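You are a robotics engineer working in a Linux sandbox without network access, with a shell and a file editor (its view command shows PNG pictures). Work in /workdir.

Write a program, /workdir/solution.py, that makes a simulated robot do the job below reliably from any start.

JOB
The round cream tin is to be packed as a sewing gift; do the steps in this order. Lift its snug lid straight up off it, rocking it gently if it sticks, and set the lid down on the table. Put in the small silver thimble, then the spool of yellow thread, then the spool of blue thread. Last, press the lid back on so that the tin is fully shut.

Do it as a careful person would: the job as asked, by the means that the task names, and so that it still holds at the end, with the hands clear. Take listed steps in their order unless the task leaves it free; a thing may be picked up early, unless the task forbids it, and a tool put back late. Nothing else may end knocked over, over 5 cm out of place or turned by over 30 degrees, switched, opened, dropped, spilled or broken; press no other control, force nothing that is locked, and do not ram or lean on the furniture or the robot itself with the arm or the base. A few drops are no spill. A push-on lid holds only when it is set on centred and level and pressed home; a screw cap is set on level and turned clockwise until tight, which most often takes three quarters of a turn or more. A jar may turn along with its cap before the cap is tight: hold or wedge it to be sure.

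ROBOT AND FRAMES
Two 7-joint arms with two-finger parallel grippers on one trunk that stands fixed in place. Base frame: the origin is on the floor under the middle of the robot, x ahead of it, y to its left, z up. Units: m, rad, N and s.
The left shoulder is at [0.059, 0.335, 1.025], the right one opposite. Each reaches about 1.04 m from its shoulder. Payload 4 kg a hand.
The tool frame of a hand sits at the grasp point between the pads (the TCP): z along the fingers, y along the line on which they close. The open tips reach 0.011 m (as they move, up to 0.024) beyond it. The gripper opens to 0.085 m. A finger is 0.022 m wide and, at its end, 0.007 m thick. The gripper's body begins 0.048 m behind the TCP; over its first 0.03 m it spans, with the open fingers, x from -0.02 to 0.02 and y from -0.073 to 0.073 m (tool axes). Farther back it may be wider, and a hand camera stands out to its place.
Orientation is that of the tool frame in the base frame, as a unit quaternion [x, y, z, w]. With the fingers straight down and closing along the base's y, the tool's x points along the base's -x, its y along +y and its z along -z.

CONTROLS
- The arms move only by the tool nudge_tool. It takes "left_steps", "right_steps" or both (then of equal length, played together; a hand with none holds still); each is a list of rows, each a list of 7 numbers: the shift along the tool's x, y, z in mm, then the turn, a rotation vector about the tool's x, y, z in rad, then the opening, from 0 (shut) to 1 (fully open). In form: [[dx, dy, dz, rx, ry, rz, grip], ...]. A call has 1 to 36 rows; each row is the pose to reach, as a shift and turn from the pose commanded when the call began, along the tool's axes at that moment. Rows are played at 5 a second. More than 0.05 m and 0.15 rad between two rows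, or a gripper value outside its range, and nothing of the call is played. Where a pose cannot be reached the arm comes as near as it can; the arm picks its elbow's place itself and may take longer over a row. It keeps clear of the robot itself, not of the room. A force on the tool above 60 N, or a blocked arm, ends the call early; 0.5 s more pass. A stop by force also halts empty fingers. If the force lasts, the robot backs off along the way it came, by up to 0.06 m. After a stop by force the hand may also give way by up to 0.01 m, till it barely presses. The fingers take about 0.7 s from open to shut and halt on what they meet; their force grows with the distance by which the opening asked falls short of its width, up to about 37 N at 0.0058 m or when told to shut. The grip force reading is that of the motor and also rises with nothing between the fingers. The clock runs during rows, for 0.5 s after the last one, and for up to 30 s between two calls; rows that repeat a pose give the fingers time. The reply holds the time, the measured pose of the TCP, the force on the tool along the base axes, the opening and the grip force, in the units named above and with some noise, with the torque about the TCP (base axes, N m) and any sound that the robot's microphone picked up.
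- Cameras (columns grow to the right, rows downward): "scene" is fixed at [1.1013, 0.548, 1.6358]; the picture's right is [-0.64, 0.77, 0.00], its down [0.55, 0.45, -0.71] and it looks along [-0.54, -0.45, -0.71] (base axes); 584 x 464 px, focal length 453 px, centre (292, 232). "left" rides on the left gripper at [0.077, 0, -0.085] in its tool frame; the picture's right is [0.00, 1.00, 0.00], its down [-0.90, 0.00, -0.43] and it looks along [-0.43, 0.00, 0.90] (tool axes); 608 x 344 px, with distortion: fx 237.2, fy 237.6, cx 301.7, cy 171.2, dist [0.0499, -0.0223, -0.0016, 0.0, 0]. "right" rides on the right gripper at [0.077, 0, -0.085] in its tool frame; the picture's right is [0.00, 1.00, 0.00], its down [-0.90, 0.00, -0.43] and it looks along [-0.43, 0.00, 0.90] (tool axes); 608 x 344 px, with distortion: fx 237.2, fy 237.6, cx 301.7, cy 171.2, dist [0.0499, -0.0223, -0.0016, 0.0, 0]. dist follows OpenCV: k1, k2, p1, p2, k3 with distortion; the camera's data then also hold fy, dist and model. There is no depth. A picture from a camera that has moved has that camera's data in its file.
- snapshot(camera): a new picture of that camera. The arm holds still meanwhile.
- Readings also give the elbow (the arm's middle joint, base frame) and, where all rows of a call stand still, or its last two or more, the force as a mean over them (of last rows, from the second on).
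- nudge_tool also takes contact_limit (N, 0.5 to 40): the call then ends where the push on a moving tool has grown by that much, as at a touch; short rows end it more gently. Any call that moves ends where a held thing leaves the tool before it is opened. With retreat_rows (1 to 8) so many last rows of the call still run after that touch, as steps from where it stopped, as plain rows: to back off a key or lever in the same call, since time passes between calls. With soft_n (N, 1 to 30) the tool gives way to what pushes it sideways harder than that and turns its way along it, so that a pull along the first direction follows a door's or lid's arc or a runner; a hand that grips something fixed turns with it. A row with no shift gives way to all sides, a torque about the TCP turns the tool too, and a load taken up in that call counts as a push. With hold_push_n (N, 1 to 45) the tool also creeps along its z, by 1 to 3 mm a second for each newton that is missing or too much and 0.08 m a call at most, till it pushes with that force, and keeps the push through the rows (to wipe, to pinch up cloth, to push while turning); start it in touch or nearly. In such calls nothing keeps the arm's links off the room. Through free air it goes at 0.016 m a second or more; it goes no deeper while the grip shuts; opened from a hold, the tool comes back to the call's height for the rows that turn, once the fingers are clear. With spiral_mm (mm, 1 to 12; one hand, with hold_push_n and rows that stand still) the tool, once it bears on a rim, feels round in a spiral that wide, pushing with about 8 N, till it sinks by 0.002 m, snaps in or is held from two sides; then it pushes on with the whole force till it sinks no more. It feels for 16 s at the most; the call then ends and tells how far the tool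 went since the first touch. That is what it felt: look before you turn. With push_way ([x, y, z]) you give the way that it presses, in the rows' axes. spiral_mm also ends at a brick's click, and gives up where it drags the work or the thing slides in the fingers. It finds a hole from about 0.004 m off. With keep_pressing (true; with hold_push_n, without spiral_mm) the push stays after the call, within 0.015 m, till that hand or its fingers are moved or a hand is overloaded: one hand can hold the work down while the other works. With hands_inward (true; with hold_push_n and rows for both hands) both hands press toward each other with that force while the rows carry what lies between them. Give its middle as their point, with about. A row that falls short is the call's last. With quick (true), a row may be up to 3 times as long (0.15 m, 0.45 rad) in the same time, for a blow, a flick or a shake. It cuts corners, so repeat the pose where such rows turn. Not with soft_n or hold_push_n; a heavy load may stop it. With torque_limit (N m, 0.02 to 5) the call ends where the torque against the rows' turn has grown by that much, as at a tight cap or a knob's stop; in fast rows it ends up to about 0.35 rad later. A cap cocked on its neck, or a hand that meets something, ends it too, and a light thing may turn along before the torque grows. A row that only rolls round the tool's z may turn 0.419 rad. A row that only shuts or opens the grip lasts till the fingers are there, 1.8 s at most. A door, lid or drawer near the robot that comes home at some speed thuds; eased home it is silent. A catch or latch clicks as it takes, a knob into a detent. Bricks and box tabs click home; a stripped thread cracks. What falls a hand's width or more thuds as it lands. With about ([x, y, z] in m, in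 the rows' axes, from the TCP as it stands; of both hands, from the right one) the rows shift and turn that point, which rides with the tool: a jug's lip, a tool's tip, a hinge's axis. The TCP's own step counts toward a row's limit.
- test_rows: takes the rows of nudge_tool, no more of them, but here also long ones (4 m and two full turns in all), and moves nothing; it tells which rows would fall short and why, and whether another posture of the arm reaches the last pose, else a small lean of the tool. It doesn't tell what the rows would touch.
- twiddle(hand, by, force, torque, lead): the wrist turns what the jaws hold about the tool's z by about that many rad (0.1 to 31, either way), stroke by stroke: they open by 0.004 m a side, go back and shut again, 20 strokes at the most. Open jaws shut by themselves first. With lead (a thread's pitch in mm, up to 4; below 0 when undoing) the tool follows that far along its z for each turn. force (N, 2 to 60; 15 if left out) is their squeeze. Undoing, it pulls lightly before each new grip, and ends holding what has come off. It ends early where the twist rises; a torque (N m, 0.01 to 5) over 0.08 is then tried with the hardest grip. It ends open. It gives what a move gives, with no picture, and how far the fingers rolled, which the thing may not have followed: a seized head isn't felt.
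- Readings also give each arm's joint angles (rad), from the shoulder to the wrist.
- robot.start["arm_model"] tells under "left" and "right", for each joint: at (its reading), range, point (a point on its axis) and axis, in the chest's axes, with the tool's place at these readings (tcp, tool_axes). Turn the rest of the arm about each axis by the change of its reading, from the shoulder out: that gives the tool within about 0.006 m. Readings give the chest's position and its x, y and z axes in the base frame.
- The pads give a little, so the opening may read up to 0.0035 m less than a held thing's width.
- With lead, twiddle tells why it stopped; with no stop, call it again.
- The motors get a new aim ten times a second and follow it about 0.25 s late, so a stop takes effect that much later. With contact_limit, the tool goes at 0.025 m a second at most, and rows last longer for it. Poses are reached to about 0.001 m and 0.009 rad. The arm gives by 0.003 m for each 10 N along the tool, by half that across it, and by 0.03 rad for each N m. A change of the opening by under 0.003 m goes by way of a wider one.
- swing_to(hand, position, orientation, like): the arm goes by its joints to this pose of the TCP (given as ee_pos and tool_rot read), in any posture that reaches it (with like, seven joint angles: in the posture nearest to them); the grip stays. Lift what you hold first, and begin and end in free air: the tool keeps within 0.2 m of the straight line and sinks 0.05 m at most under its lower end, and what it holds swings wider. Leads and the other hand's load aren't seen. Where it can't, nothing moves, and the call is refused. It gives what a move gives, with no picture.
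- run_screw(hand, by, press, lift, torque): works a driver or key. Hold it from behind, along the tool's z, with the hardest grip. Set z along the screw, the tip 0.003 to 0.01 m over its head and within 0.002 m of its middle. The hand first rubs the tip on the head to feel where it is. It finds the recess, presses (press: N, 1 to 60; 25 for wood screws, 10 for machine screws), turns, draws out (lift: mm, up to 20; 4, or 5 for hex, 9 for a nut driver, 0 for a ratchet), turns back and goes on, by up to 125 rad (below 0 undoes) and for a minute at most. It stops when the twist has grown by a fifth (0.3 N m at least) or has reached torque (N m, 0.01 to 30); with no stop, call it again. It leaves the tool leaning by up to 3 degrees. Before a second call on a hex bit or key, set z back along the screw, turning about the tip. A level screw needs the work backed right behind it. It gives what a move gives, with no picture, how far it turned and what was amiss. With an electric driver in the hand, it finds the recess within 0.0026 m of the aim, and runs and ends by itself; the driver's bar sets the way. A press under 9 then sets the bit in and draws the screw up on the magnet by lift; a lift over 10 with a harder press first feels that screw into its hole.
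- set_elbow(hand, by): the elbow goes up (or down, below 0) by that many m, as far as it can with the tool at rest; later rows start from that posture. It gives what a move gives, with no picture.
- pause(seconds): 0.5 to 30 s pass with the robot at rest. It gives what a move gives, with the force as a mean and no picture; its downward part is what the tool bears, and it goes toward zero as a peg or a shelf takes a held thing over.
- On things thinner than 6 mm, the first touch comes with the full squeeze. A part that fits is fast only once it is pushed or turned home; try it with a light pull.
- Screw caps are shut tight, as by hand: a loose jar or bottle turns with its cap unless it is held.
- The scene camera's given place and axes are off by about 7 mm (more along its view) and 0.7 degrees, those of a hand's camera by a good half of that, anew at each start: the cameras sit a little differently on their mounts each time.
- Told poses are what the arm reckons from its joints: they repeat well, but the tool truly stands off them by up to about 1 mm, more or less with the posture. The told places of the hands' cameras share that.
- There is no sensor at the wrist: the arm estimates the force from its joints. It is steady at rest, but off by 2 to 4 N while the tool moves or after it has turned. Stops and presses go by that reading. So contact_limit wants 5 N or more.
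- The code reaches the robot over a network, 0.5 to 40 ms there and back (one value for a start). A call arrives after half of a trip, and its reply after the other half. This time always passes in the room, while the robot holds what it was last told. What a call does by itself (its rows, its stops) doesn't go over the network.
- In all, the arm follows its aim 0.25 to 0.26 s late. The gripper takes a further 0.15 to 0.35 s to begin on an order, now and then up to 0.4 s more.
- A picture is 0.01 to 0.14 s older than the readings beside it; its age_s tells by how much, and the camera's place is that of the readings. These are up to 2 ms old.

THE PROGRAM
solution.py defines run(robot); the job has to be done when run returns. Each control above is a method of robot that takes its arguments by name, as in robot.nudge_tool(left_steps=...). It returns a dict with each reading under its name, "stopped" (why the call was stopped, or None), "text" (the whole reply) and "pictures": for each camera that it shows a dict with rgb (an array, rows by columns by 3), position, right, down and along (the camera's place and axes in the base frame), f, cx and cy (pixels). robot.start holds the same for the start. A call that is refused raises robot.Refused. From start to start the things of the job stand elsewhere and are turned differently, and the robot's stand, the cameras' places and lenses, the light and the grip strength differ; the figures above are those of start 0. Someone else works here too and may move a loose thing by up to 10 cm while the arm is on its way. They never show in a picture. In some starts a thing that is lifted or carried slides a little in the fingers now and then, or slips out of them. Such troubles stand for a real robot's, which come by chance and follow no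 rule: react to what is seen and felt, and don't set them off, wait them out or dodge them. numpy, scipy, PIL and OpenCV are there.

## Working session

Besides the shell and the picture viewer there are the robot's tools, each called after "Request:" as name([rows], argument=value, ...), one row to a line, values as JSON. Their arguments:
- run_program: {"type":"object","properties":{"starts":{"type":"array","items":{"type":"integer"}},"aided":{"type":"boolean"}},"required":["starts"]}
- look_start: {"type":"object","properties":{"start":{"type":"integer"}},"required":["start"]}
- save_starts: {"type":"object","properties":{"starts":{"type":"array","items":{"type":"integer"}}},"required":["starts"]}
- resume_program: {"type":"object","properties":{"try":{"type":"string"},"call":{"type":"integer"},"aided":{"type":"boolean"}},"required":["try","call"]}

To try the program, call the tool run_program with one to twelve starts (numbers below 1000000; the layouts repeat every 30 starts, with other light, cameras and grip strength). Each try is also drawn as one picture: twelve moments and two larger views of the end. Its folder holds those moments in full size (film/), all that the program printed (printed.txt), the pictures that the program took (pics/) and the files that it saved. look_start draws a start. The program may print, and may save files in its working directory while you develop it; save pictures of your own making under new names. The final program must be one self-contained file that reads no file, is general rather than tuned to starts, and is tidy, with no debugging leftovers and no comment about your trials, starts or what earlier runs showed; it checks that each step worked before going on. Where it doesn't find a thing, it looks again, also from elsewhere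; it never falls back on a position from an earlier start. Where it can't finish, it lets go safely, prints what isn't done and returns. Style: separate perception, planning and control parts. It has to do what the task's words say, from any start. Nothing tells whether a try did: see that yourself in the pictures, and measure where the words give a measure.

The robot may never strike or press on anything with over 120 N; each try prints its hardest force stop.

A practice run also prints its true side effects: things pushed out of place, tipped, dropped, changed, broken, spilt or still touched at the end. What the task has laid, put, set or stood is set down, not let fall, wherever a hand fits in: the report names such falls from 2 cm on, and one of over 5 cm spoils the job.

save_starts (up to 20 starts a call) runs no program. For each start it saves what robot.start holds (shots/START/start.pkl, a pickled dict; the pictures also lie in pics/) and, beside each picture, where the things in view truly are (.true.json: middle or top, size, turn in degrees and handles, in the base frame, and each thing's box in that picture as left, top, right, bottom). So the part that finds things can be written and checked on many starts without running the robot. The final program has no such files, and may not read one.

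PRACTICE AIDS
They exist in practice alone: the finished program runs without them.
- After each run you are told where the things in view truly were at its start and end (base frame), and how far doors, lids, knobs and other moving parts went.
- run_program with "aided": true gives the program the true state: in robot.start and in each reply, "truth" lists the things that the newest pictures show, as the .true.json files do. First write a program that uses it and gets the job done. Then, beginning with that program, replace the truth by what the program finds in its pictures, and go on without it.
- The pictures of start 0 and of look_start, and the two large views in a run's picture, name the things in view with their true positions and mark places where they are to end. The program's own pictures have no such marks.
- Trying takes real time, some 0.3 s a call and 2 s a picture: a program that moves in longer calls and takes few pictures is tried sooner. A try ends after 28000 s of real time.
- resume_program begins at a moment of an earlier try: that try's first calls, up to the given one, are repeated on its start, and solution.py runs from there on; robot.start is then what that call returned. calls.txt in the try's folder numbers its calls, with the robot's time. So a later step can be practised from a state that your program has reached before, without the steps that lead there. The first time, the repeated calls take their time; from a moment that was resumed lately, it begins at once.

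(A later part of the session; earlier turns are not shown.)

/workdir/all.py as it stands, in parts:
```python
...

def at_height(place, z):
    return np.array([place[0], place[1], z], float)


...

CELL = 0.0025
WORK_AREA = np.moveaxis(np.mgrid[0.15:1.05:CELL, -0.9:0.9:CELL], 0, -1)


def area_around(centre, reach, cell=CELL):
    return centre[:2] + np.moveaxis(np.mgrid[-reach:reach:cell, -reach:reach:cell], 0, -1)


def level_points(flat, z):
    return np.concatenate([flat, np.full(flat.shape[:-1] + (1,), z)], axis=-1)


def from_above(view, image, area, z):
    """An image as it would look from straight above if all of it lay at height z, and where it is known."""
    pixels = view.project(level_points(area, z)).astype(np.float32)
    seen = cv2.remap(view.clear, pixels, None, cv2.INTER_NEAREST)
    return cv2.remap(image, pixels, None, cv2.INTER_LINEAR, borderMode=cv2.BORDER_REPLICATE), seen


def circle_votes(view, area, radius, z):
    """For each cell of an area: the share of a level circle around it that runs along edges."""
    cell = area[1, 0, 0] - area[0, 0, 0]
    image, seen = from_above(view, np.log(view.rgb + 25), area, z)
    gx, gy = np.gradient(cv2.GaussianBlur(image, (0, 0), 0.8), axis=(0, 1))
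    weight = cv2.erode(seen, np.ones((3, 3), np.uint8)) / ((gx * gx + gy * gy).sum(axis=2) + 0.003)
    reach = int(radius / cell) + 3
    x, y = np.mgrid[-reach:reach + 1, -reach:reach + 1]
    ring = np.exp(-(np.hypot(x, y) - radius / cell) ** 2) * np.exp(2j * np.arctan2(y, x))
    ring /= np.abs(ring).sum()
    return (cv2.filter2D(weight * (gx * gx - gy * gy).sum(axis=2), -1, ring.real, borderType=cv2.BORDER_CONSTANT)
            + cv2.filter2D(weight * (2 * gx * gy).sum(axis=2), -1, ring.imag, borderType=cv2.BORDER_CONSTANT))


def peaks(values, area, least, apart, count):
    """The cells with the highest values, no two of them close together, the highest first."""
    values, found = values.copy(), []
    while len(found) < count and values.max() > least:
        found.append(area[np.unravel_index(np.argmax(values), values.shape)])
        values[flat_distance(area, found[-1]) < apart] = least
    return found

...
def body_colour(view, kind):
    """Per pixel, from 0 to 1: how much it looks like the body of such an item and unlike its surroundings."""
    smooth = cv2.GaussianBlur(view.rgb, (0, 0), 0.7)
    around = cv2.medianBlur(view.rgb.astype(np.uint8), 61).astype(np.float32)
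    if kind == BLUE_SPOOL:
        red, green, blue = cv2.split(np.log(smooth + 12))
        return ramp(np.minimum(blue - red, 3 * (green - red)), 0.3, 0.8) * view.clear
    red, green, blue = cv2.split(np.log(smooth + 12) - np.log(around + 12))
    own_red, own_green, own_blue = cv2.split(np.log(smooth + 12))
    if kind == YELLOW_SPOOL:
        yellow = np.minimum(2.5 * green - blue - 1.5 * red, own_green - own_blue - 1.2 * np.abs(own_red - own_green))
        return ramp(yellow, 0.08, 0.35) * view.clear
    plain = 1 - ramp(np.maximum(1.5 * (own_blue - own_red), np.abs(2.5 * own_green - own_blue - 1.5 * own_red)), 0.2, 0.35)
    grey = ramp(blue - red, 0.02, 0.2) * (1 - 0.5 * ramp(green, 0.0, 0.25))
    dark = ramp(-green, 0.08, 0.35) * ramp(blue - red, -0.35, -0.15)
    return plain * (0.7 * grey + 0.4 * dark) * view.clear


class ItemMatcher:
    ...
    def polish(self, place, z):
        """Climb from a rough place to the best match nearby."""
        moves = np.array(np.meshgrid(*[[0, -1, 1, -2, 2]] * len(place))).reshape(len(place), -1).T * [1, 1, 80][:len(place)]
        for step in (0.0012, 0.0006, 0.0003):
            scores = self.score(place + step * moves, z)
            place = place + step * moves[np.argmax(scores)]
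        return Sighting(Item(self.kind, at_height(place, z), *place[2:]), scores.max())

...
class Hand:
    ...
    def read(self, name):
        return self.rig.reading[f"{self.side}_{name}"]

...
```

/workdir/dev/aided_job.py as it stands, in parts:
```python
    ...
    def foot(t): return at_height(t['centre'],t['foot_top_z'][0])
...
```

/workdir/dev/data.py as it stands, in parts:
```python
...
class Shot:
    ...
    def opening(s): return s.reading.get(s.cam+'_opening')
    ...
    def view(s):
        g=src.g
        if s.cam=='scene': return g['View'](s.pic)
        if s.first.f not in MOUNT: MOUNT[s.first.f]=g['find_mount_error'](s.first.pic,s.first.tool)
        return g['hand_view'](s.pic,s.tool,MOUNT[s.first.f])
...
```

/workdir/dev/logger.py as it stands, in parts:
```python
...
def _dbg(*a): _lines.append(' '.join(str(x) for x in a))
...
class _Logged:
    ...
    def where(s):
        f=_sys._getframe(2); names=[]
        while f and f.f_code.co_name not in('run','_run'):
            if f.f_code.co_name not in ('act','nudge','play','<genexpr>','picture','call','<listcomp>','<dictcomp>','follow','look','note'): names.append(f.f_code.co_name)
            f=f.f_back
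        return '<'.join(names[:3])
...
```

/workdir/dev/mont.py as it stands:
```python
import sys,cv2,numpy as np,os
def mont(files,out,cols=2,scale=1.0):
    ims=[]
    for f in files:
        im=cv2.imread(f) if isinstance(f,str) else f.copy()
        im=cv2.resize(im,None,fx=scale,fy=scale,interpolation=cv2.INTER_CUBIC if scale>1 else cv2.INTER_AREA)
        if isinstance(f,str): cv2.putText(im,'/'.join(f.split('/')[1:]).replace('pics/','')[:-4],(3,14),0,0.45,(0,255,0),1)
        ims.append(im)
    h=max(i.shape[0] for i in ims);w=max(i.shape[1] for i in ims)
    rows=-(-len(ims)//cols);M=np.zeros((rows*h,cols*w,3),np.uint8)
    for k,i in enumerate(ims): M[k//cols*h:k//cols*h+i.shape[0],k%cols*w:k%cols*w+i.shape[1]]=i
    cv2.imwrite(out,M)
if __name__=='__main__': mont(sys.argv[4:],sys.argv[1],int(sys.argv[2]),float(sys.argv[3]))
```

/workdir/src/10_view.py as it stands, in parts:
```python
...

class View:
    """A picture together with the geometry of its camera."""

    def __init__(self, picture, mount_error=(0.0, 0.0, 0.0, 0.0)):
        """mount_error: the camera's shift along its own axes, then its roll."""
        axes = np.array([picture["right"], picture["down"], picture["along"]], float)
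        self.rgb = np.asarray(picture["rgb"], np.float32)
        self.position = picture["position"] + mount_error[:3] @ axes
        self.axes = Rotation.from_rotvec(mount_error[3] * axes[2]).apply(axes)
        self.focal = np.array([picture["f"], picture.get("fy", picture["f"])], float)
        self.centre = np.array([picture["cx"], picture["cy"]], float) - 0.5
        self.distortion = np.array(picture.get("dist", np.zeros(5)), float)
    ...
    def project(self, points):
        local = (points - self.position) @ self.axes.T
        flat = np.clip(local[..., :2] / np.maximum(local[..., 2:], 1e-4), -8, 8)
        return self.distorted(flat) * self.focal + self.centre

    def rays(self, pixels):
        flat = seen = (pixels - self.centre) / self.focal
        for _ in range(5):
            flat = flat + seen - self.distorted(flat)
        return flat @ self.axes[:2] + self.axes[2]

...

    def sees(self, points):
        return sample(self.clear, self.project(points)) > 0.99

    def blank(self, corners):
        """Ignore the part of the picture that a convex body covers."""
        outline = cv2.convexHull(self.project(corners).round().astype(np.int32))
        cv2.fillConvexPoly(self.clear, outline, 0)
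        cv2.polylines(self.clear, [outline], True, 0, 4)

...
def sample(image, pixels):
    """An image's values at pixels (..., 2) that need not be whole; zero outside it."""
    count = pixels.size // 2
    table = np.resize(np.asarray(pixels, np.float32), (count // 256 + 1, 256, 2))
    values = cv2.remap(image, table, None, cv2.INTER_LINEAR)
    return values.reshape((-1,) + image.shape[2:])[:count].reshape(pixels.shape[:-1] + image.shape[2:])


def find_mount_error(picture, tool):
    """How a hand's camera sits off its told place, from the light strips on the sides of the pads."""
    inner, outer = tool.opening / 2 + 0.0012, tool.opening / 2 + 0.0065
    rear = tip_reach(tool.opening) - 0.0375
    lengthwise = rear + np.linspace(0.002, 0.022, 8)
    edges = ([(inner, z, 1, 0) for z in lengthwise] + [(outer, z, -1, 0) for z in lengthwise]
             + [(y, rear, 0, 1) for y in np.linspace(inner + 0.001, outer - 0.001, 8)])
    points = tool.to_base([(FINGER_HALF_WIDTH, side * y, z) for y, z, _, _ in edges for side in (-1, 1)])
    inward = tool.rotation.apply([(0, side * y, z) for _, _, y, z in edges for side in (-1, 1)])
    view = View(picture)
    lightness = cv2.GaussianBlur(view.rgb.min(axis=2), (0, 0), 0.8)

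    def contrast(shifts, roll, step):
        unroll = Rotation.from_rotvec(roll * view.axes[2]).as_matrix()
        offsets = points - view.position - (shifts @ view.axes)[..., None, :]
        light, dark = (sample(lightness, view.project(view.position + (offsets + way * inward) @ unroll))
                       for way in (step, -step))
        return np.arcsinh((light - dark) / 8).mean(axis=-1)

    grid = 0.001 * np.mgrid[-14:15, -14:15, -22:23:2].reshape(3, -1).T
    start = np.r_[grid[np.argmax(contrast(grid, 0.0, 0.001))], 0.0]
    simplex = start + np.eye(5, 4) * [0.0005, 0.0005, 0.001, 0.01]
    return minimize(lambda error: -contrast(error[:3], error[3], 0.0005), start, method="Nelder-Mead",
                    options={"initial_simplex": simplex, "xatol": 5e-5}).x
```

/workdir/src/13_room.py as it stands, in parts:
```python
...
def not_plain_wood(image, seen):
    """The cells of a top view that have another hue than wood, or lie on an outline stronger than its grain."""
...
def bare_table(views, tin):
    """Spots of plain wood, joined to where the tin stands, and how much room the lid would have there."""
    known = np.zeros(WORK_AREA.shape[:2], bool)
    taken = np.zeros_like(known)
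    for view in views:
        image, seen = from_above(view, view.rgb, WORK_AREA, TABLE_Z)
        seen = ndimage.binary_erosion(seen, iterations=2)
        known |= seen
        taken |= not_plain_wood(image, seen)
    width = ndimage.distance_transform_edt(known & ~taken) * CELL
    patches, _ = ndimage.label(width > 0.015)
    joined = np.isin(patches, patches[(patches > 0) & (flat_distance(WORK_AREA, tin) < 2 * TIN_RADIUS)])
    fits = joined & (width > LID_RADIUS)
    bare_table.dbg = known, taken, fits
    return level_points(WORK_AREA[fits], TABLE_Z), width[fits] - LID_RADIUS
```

```bash
cd /workdir; cp -r src /tmp/src_v1; cat > src/00_common.py <<'E'
"""Pack the sewing tin: lid off, thimble and two spools in, lid pressed home."""

from functools import partial
from itertools import chain
from typing import NamedTuple, Optional

import cv2
import numpy as np
from scipy import ndimage
from scipy.optimize import least_squares, minimize
from scipy.spatial.transform import Rotation

# =============================================================================
# Dimensions (m, rad)
# =============================================================================

UP = np.array([0.0, 0.0, 1.0])
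TABLE_Z = 0.78

TIN_RADIUS = 0.098
TIN_RIM_Z = TABLE_Z + 0.085
TIN_FLOOR_Z = TABLE_Z + 0.004
BUTTON_RADIUS = 0.011
BUTTON_HEIGHT = 0.004

# A lid's place is the middle of its lower edge; its heights count from there.
LID_RADIUS = 0.101
LID_HOME_Z = TABLE_Z + 0.071
LID_EDGE = 0.016
LID_HEIGHT = 0.018
KNOB_RADIUS = 0.011
KNOB_WAIST = 0.029
KNOB_TOP = 0.034

SIDES = ("left", "right")
OTHER_SIDE = {"left": "right", "right": "left"}
OUTWARD = {"left": 1.0, "right": -1.0}
SHOULDER = {side: np.array([0.06, 0.333 * OUTWARD[side], 1.025]) for side in SIDES}
ARM_LENGTH = 0.724          # shoulder to wrist, the elbow still slightly bent
HAND_LENGTH = 0.3235        # wrist to pinch point
PINCH_DEPTH = 0.014         # TCP to pinch point
TIP_DEPTH = 0.010           # pinch point to finger tips
FINGER_HALF_WIDTH = 0.011
FULL_OPENING = 0.085


class Kind(NamedTuple):
    """A small round thing that goes into the tin."""
    name: str
    grip_height: float
    profile: tuple          # (height, radius) of its base, of both ends of its body, and of its top

    @property
    def radius(self):
        return self.profile[0][1]

    @property
    def length(self):
        return self.profile[-1][0]


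SPOOL_PROFILE = ((0.0, 0.014), (0.005, 0.0115), (0.038, 0.0115), (0.042, 0.014))
THIMBLE = Kind("thimble", 0.014, ((0.0, 0.009), (0.0, 0.009), (0.019, 0.007), (0.022, 0.005)))
YELLOW_SPOOL = Kind("yellow spool", 0.020, SPOOL_PROFILE)
BLUE_SPOOL = Kind("blue spool", 0.020, SPOOL_PROFILE)
PACKING_ORDER = (THIMBLE, YELLOW_SPOOL, BLUE_SPOOL)


class Item(NamedTuple):
    """Where such a thing rests: the point under its middle and, if it lies, the way it points."""
    kind: Kind
    foot: np.ndarray
    heading: Optional[float] = None


class Setback(Exception):
    """A step went wrong; it may be tried again."""


def at_height(places, z):
    flat = np.asarray(places, float)[..., :2]
    return np.concatenate([flat, np.full(flat.shape[:-1] + (1,), z)], axis=-1)


def flat_distance(a, b):
    gap = np.asarray(a)[..., :2] - np.asarray(b)[..., :2]
    return np.hypot(gap[..., 0], gap[..., 1])


def unit(vectors):
    return vectors / (np.linalg.norm(vectors, axis=-1, keepdims=True) + 1e-12)


def tip_reach(opening):
    """How far the finger tips stand beyond the TCP at this opening."""
    return np.sqrt(0.057 ** 2 - (opening / 2 - 0.006) ** 2) - 0.033
E
python - <<'E'
import re
s=open('src/10_view.py').read()
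a=s.index("    def rays("); b=s.index("    def sees(")
s=s[:a]+s[b:]
s=s.replace("\n# ====","\n\n# ====",1).replace("=====\n\n\nclass View","=====\n\nclass View")
s=s.replace('''    """How a hand's camera sits off its told place, from the light strips on the sides of the pads."""''','''    """How clearly the light strips on the pads' sides show, and by them how the hand's camera sits off its place."""''')
s=s.replace("    return minimize(lambda error","    best = minimize(lambda error").replace("5e-5}).x","5e-5})\n    return -best.fun, best.x")
s+='''

CELL = 0.0025
WORK_AREA = np.moveaxis(np.mgrid[0.15:1.05:CELL, -0.9:0.9:CELL], 0, -1)


def area_around(centre, reach, cell=CELL):
    return centre[:2] + np.moveaxis(np.mgrid[-reach:reach:cell, -reach:reach:cell], 0, -1)


def from_above(view, image, area, z):
    """An image as it would look from straight above if all of it lay at height z, and where it is known."""
    pixels = view.project(at_height(area, z)).astype(np.float32)
    seen = cv2.remap(view.clear, pixels, None, cv2.INTER_NEAREST)
    return cv2.remap(image, pixels, None, cv2.INTER_LINEAR, borderMode=cv2.BORDER_REPLICATE), seen


def peaks(values, area, least, apart, count):
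    """The cells with the highest values, no two of them close together, the highest first."""
    values, found = values.copy(), []
    while len(found) < count and values.max() > least:
        found.append(area[np.unravel_index(np.argmax(values), values.shape)])
        values[flat_distance(area, found[-1]) < apart] = -np.inf
    return found


def drum(centre, radius, heights):
    """Points around an upright cylinder at these heights."""
    angles = np.linspace(0, 2 * np.pi, 96, endpoint=False)
    ring = centre[:2] + radius * np.c_[np.cos(angles), np.sin(angles)]
    return np.concatenate([at_height(ring, z) for z in heights])


def edge_field(view):
    """Per pixel, an edge's strength (0 to 1) times the cosine and sine of twice its angle."""
    image = cv2.GaussianBlur(np.sqrt(view.rgb + 10), (0, 0), 0.6)
    gx, gy = (cv2.Scharr(image, -1, *order, scale=1 / 32) for order in ((1, 0), (0, 1)))
    square = (gx * gx + gy * gy).sum(axis=2)
    field = np.dstack([(gy * gy - gx * gx).sum(axis=2), -(2 * gx * gy).sum(axis=2)])
    return field * (view.clear / (square + 0.35 * np.sqrt(square) + 0.02))[..., None]
'''
open('src/10_view.py','w').write(s)
s=open('dev/data.py').read()
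s=s.replace("g['find_mount_error'](s.first.pic,s.first.tool)","g['find_mount_error'](s.first.pic,s.first.tool)[1]")
open('dev/data.py','w').write(s)
E
cat > src/11_round.py <<'E'


# =============================================================================
# Perception: tin and lid
# =============================================================================

class Ring(NamedTuple):
    """A large round outline: the heights it may lie at, and whether it is lighter inside than outside."""
    name: str
    radius: float
    heights: tuple
    light: bool


LID_RING = Ring("lid", 0.099, (LID_HOME_Z + LID_EDGE, TABLE_Z + LID_EDGE, TIN_RIM_Z + LID_EDGE), True)
TIN_RING = Ring("open tin", 0.0967, (TIN_RIM_Z,), False)


class Circle(NamedTuple):
    """A ring as it was seen: its rise along x and y, and the share of it that lies on edges."""
    centre: np.ndarray
    slope: np.ndarray
    support: float


def circle_votes(view, area, radius, z):
    """For each cell of an area: the share of a level circle around it that runs along edges."""
    cell = area[1, 0, 0] - area[0, 0, 0]
    image, seen = from_above(view, np.log(view.rgb + 25), area, z)
    gx, gy = np.gradient(cv2.GaussianBlur(image, (0, 0), 0.8), axis=(0, 1))
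    weight = cv2.erode(seen, np.ones((3, 3), np.uint8)) / ((gx * gx + gy * gy).sum(axis=2) + 0.003)
    reach = int(radius / cell) + 3
    x, y = np.mgrid[-reach:reach + 1, -reach:reach + 1]
    ring = np.exp(-(np.hypot(x, y) - radius / cell) ** 2) * np.exp(2j * np.arctan2(y, x))
    ring /= np.abs(ring).sum()
    return (cv2.filter2D(weight * (gx * gx - gy * gy).sum(axis=2), -1, ring.real, borderType=cv2.BORDER_CONSTANT)
            + cv2.filter2D(weight * (2 * gx * gy).sum(axis=2), -1, ring.imag, borderType=cv2.BORDER_CONSTANT))


def spot_rings(views, ring):
    """Rough centres at which the views agree on such a ring, the likeliest at each height first."""
    for z in ring.heights:
        agreed = 0.0
        for view in views:
            votes = np.maximum(circle_votes(view, WORK_AREA, ring.radius, z) - 0.1, 0)
            nearness = 0.8 / np.linalg.norm(at_height(WORK_AREA, z) - view.position, axis=2)
            agreed = agreed + cv2.dilate(votes, np.ones((17, 17), np.uint8)) + np.minimum(nearness, 2) * votes
        yield from (at_height(centre, z) for centre in peaks(agreed, WORK_AREA, 0.5, ring.radius, 2))


def nearest_edges(view, points, reach):
    """The sharpest colour step within reach (pixels) across a closed outline.

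    Gives the steps' pixels, the ways across, how much lighter it is inside (0 without a step), and which are in view.
    """
    pixels = view.project(points)
    across = unit(np.roll(pixels, -1, axis=0) - np.roll(pixels, 1, axis=0))[:, ::-1] * [1, -1]
    steps = np.arange(-reach - 4, reach + 4.01, 0.5)
    lines = pixels[:, None] + steps[:, None] * across[:, None]
    colours = sample(view.rgb, lines)
    sharpness = np.linalg.norm(ndimage.gaussian_filter1d(colours, 1.6, axis=1, order=1), axis=2)
    rows, peak = np.arange(len(points)), 8 + np.argmax(sharpness[:, 8:-8], axis=1)
    before, top, after = (sharpness[rows, peak + step] for step in (-1, 0, 1))
    offset = steps[peak] + 0.25 * (after - before) / np.maximum(2 * top - before - after, 1e-6)
    seen = sample(view.clear, lines).min(axis=1) > 0.99
    sound = seen & (top > 1.5) & (top >= np.maximum(before, after))
    lighter = (colours[rows, peak + 8] - colours[rows, peak - 8]).mean(axis=1)
    return (pixels + offset[:, None] * across)[sound], across[sound], lighter[sound], sound, seen


def fit_ring(view, ring, centre, slope=(0.0, 0.0)):
    """Draw a ring from a rough place onto the edges in a view; None if they do not bear it out."""
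    spokes = drum(np.zeros(2), ring.radius, [0.0])

    def outline(values):
        normal = unit(np.r_[-values[3:], 1.0])
        return values[:3] + spokes - np.outer(spokes @ normal / (1 + normal[2]), normal + UP)

    def misses(values):
        return ((view.project(outline(values)[sound]) - edges) * across).sum(axis=1)

    fit = np.r_[centre, slope]
    for reach in (12, 6, 3, 2):
        edges, across, lighter, sound, seen = nearest_edges(view, outline(fit), reach)
        if sound.sum() < 24:
            return None
        fit = least_squares(misses, fit, loss="cauchy", f_scale=reach / 5, x_scale=[1, 1, 1, 10, 10], max_nfev=30).x
    support = (np.abs(misses(fit)) < 1.0).sum() / max(seen.sum(), 48)
    return Circle(fit[:3], fit[3:], support) if support > 0.6 and (np.median(lighter) > 0) == ring.light else None


def sight_ring(view, ring, expected):
    """The ring in a view from above, where it is expected or else near there; or None."""
    found = fit_ring(view, ring, expected)
    if found and found.support > 0.85:
        return found
    area = area_around(expected, 0.3)
    others = [fit_ring(view, ring, at_height(centre, z)) for z in ring.heights
              for centre in peaks(circle_votes(view, area, ring.radius, z), area, 0.1, 0.03, 2)]
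    return max(filter(None, [found] + others), key=lambda circle: circle.support, default=None)


def lid_place(circle):
    """The lid's place from its outline; a height that nearly is the table's or the shut one is taken as that."""
    place = circle.centre - LID_EDGE * UP
    return at_height(place, next((z for z in (TABLE_Z, LID_HOME_Z) if abs(place[2] - z) < 0.003), place[2]))


def tin_stayed(before, after, tin):
    """Whether the tin's foot shows at the same place in two views from one spot."""
    band = np.concatenate([drum(tin, TIN_RADIUS + out, [TABLE_Z]) for out in np.arange(-0.008, 0.008, 0.001)])
    band = band[unit(band - tin) @ unit(at_height(before.position - tin, 0)) > 0.4]
    first, second = (sample(edge_field(view), view.project(band)).ravel() for view in (before, after))
    _dbg("stayed", unit(first) @ unit(second), before.sees(band).mean())
    return before.sees(band).mean() < 0.3 or unit(first) @ unit(second) > 0.5
E
cat > src/12_items.py <<'E'


# =============================================================================
# Perception: thimble and spools
# =============================================================================

LIKELY = 0.4


class Sighting(NamedTuple):
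    item: Item
    score: float


def ramp(values, low, high):
    return np.clip((values - low) / (high - low), 0, 1)


def body_colour(view, kind):
    """Per pixel, from 0 to 1: how much it looks like the body of such an item and unlike its surroundings."""
    own = np.log(cv2.GaussianBlur(view.rgb, (0, 0), 0.7) + 12)
    extra = own - np.log(cv2.medianBlur(view.rgb.astype(np.uint8), 61) + np.float32(12))
    blueness, yellowness = np.float32([-1, 0, 1]), np.float32([-1.5, 2.5, -1])
    red, green, blue = cv2.split(own)
    if kind == BLUE_SPOOL:
        return ramp(np.minimum(blue - red, 3 * (green - red)), 0.3, 0.8)
    if kind == YELLOW_SPOOL:
        return ramp(np.minimum(extra @ yellowness, green - blue - 1.2 * np.abs(red - green)), 0.08, 0.35)
    colourless = 1 - ramp(np.maximum(1.5 * own @ blueness, np.abs(own @ yellowness)), 0.2, 0.35)
    greyer = ramp(extra @ blueness, 0.02, 0.2) * (1 - 0.5 * ramp(extra[..., 1], 0.0, 0.25))
    darker = ramp(-extra[..., 1], 0.08, 0.35) * ramp(extra @ blueness, -0.35, -0.15)
    return colourless * (0.7 * greyer + 0.4 * darker)


class Drafts:
    """How an item would show in a view, for rows of (x, y) if it stands or (x, y, heading) if it lies."""

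    HALF_TURN = np.linspace(-90, 90, 9)

    def __init__(self, view, kind, places, z):
        self.view = view
        if places.shape[1] == 2:
            self.middles, axes = at_height(places, z + kind.length / 2), np.tile(UP, (len(places), 1))
        else:
            self.middles = at_height(places, z + kind.radius)
            axes = at_height(np.c_[np.cos(places[:, 2]), np.sin(places[:, 2])], 0.0)
        eye = view.position - self.middles
        self.eye_height = (eye * axes).sum(axis=1, keepdims=True)
        front = unit(eye - self.eye_height * axes)
        self.eye_radius = (eye * front).sum(axis=1, keepdims=True)
        self.frames = np.stack([front, np.cross(axes, front), axes], axis=1)
        profile = np.array(kind.profile) - [kind.length / 2, 0]
        toward_eye = np.where(self.eye_height[..., None] > 0, profile, profile[::-1])
        self.far, self.near, self.face = (toward_eye[:, [index]] for index in (1, 2, 3))
        overhangs = self.face[..., 1:] > self.near[..., 1:]
        self.lip = np.where(overhangs, self.near * [1, 0] + self.face * [0, 1], self.face)

    def marks(self, levels, degrees):
        """Pixels at (height, radius) and angles round from the front, and which the near face does not hide."""
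        height, radius, angles = np.broadcast_arrays(levels[..., 0], levels[..., 1], np.radians(degrees))
        x, y = radius * np.cos(angles), radius * np.sin(angles)
        share = (self.lip[..., 0] - height) / (self.eye_height - height + 1e-9)
        shown = (share <= 0) | (np.hypot(x + share * (self.eye_radius - x), y - share * y) > self.lip[..., 1])
        return self.view.project(self.middles[:, None] + np.stack([x, y, height], axis=-1) @ self.frames), shown

    def along_body(self, *shares):
        return self.far + np.array(shares)[:, None] * (self.near - self.far)

    def outline(self):
        sides = [self.marks(self.along_body(*np.linspace(0, 1, 6)), angle) for angle in (-88, 88)]
        return sides + [self.marks(self.face, self.HALF_TURN + 180), self.marks(self.lip, self.HALF_TURN),
                        self.marks(self.far, 0.9 * self.HALF_TURN)]

    def inside(self, with_face):
        body = self.marks(self.along_body(*np.repeat([0.15, 0.4, 0.65, 0.85], 4)), [-55, -18, 18, 55] * 4)
        face = self.marks(self.face * [1, 0.7], np.arange(0, 360, 45))
        return [np.concatenate(pair, axis=1) for pair in zip(body, face)] if with_face else body

    def halo(self):
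        return np.concatenate([self.marks(self.along_body(-0.1) + [0, 0.005], self.HALF_TURN)[0],
                               self.marks(self.along_body(0.35, 0.35, 0.7, 0.7) + [0, 0.005], [-90, 90] * 2)[0],
                               self.marks(self.along_body(1.2) + [0, 0.006], self.HALF_TURN + 180)[0]], axis=1)


class ItemFinder:
    """Matches one kind of item to a view: by its outline, and by its colour or by what has changed."""

    def __init__(self, view, kind, change=None):
        self.view, self.kind = view, kind
        self.edges = edge_field(view)
        self.evidence = (body_colour(view, kind) if change is None else change) * view.clear
        self.with_face = kind == THIMBLE or change is not None
        self.wants_calm = kind == THIMBLE and change is None
        red, green, blue = cv2.split(np.log(cv2.GaussianBlur(view.rgb, (0, 0), 1.0) + 25))
        self.tone = np.dstack([blue - red, 2 * green - blue - red, 0.2 * green])

    def outline_match(self, lines):
        steps = np.concatenate([np.diff(pixels, axis=1) for pixels, _ in lines], axis=1)
        starts = np.concatenate([pixels[:, :-1] for pixels, _ in lines], axis=1)
        lengths = np.concatenate([shown[:, 1:] for _, shown in lines], axis=1) * np.linalg.norm(steps, axis=2)
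        angles = 2 * np.arctan2(steps[..., 1], steps[..., 0])
        field = sample(self.edges, starts + steps / 2)
        return np.average(field[..., 0] * np.cos(angles) + field[..., 1] * np.sin(angles), 1, lengths + 1e-6)

    def scores(self, places, z):
        drafts = Drafts(self.view, self.kind, places, z)
        (pixels, shown), halo = drafts.inside(self.with_face), drafts.halo()
        inside = (sample(self.evidence, pixels) * shown).sum(axis=1) / (shown.sum(axis=1) + 1)
        scores = self.outline_match(drafts.outline()) + 0.5 * (inside - sample(self.evidence, halo).mean(axis=1))
        if self.wants_calm:
            unrest = (np.linalg.norm(sample(self.tone, halo).std(axis=1), axis=1)
                      + 0.3 * np.linalg.norm(sample(self.edges, halo), axis=2).mean(axis=1))
            scores -= 0.24 * ramp(unrest, 0.05, 0.25)
        return scores - (0.08 if places.shape[1] == 3 else 0.0)

    def polish(self, place, z):
        """Climb from a rough place to the best match nearby."""
        moves = np.reshape(np.meshgrid(*[[0, -1, 1, -2, 2]] * len(place)), (len(place), -1)).T * [1, 1, 80][:len(place)]
        for step in (0.0012, 0.0006, 0.0003):
            scores = self.scores(place + step * moves, z)
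            place = place + step * moves[np.argmax(scores)]
        return Sighting(Item(self.kind, at_height(place, z), *place[2:]), scores.max())

    def recheck(self, item):
        place = item.foot[:2] if item.heading is None else np.r_[item.foot[:2], item.heading]
        return self.polish(place, item.foot[2])

    def seeds(self, area, allowed, z):
        """Cells where the evidence forms a patch that is no larger than the item."""
        evidence, seen = from_above(self.view, cv2.blur(self.evidence, (3, 3)), area, z + self.kind.radius)
        evidence = cv2.GaussianBlur(evidence * seen, (0, 0), 0.003 / CELL)
        span = int(0.95 * self.kind.length / CELL)
        ring = cv2.circle(np.zeros((2 * span + 1,) * 2, np.uint8), (span, span), span, 1)
        around = 0.1 + 0.3 * cv2.dilate(evidence, ring) + cv2.filter2D(evidence, -1, ring / ring.sum())
        return peaks(allowed * evidence / around * cv2.blur(seen, (span, span)) ** 2, area, 0.6, 0.022, 20)

    def search(self, area, allowed, z):
        """Sightings, standing and lying, among the allowed cells of a level area."""
        reach = self.kind.radius + 0.006
        standing = np.mgrid[-reach:reach:0.0015, -reach:reach:0.0015].reshape(2, -1).T
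        lying = np.mgrid[-reach:reach:0.003, -reach:reach:0.003, 0:2 * np.pi:np.pi / 8].reshape(3, -1).T
        return [self.polish(places[np.argmax(self.scores(places, z))], z) for seed in self.seeds(area, allowed, z)
                for places in (standing + seed, lying + np.r_[seed, 0])]


def sight_items(view, kind, area, tin, lid):
    """Likely sightings of an item outside the tin, on the table or on the lid."""
    view.blank(drum(tin, LID_RADIUS, (TABLE_Z, TIN_RIM_Z + 0.002)))
    view.blank(drum(lid, KNOB_RADIUS + 0.004, (lid[2] + LID_EDGE, lid[2] + KNOB_TOP)))
    finder = ItemFinder(view, kind)
    near = flat_distance(area, view.position) < 1.3 * (view.position[2] - TABLE_Z)
    on_lid = (flat_distance(area, lid) < LID_RADIUS) & (lid[2] == TABLE_Z)
    sightings = finder.search(area, near & ~on_lid, TABLE_Z) + finder.search(area, near & on_lid, TABLE_Z + LID_HEIGHT)
    _dbg("sight", kind.name, [(np.round(s.item.foot, 3).tolist(), s.item.heading and round(s.item.heading, 1), round(s.score, 2)) for s in sorted(sightings, key=lambda s: -s.score)[:3]])
    return [sighting for sighting in sightings if sighting.score > LIKELY]


def likeliest(sightings):
    return max(sightings, key=lambda sighting: sighting.score).item if sightings else None
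E
python - <<'E'
s=open('/workdir/src/13_room.py').read()
s=s.replace("    bare_table.dbg = known, taken, fits\n","").replace("level_points(","at_height(")
s+='''

def clutter_around(view, item, items):
    """Places near an item where something unknown lies on the table."""
    for other in items:
        reach, top = (0.004 + other.kind.radius, other.kind.length) if other.heading is None else (
            0.7 * other.kind.length, 2 * other.kind.radius)
        view.blank(drum(other.foot, reach, (other.foot[2], other.foot[2] + top)))
    area = area_around(item.foot, 0.07)
    image, seen = from_above(view, view.rgb, area, TABLE_Z + 0.005)
    foreign = not_plain_wood(image, ndimage.binary_erosion(seen, iterations=2))
    return area[::3, ::3][foreign[::3, ::3]]


def find_buttons(view, tin):
    """The places of the loose buttons on the tin's floor."""
    area = area_around(tin, 0.11, 0.001)
    votes = circle_votes(view, area, BUTTON_RADIUS - 0.0005, TIN_FLOOR_Z + BUTTON_HEIGHT - 0.001)
    return peaks(votes * (flat_distance(area, tin) < 0.08), area, 0.4, 0.016, 8)


def find_newcomer(kind, before, tin_before, after, tin):
    """The item that has come into the tin between two views from the same pose, or None."""
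    area = area_around(np.zeros(2), 0.11, 0.001)
    old, new = (from_above(view, np.log(view.rgb + 20), area + place[:2], TIN_FLOOR_Z)[0]
                for view, place in ((before, tin_before), (after, tin)))
    return None
'''
open('/workdir/src/13_room.py','w').write(s)
E
```

```text
(no output)
```

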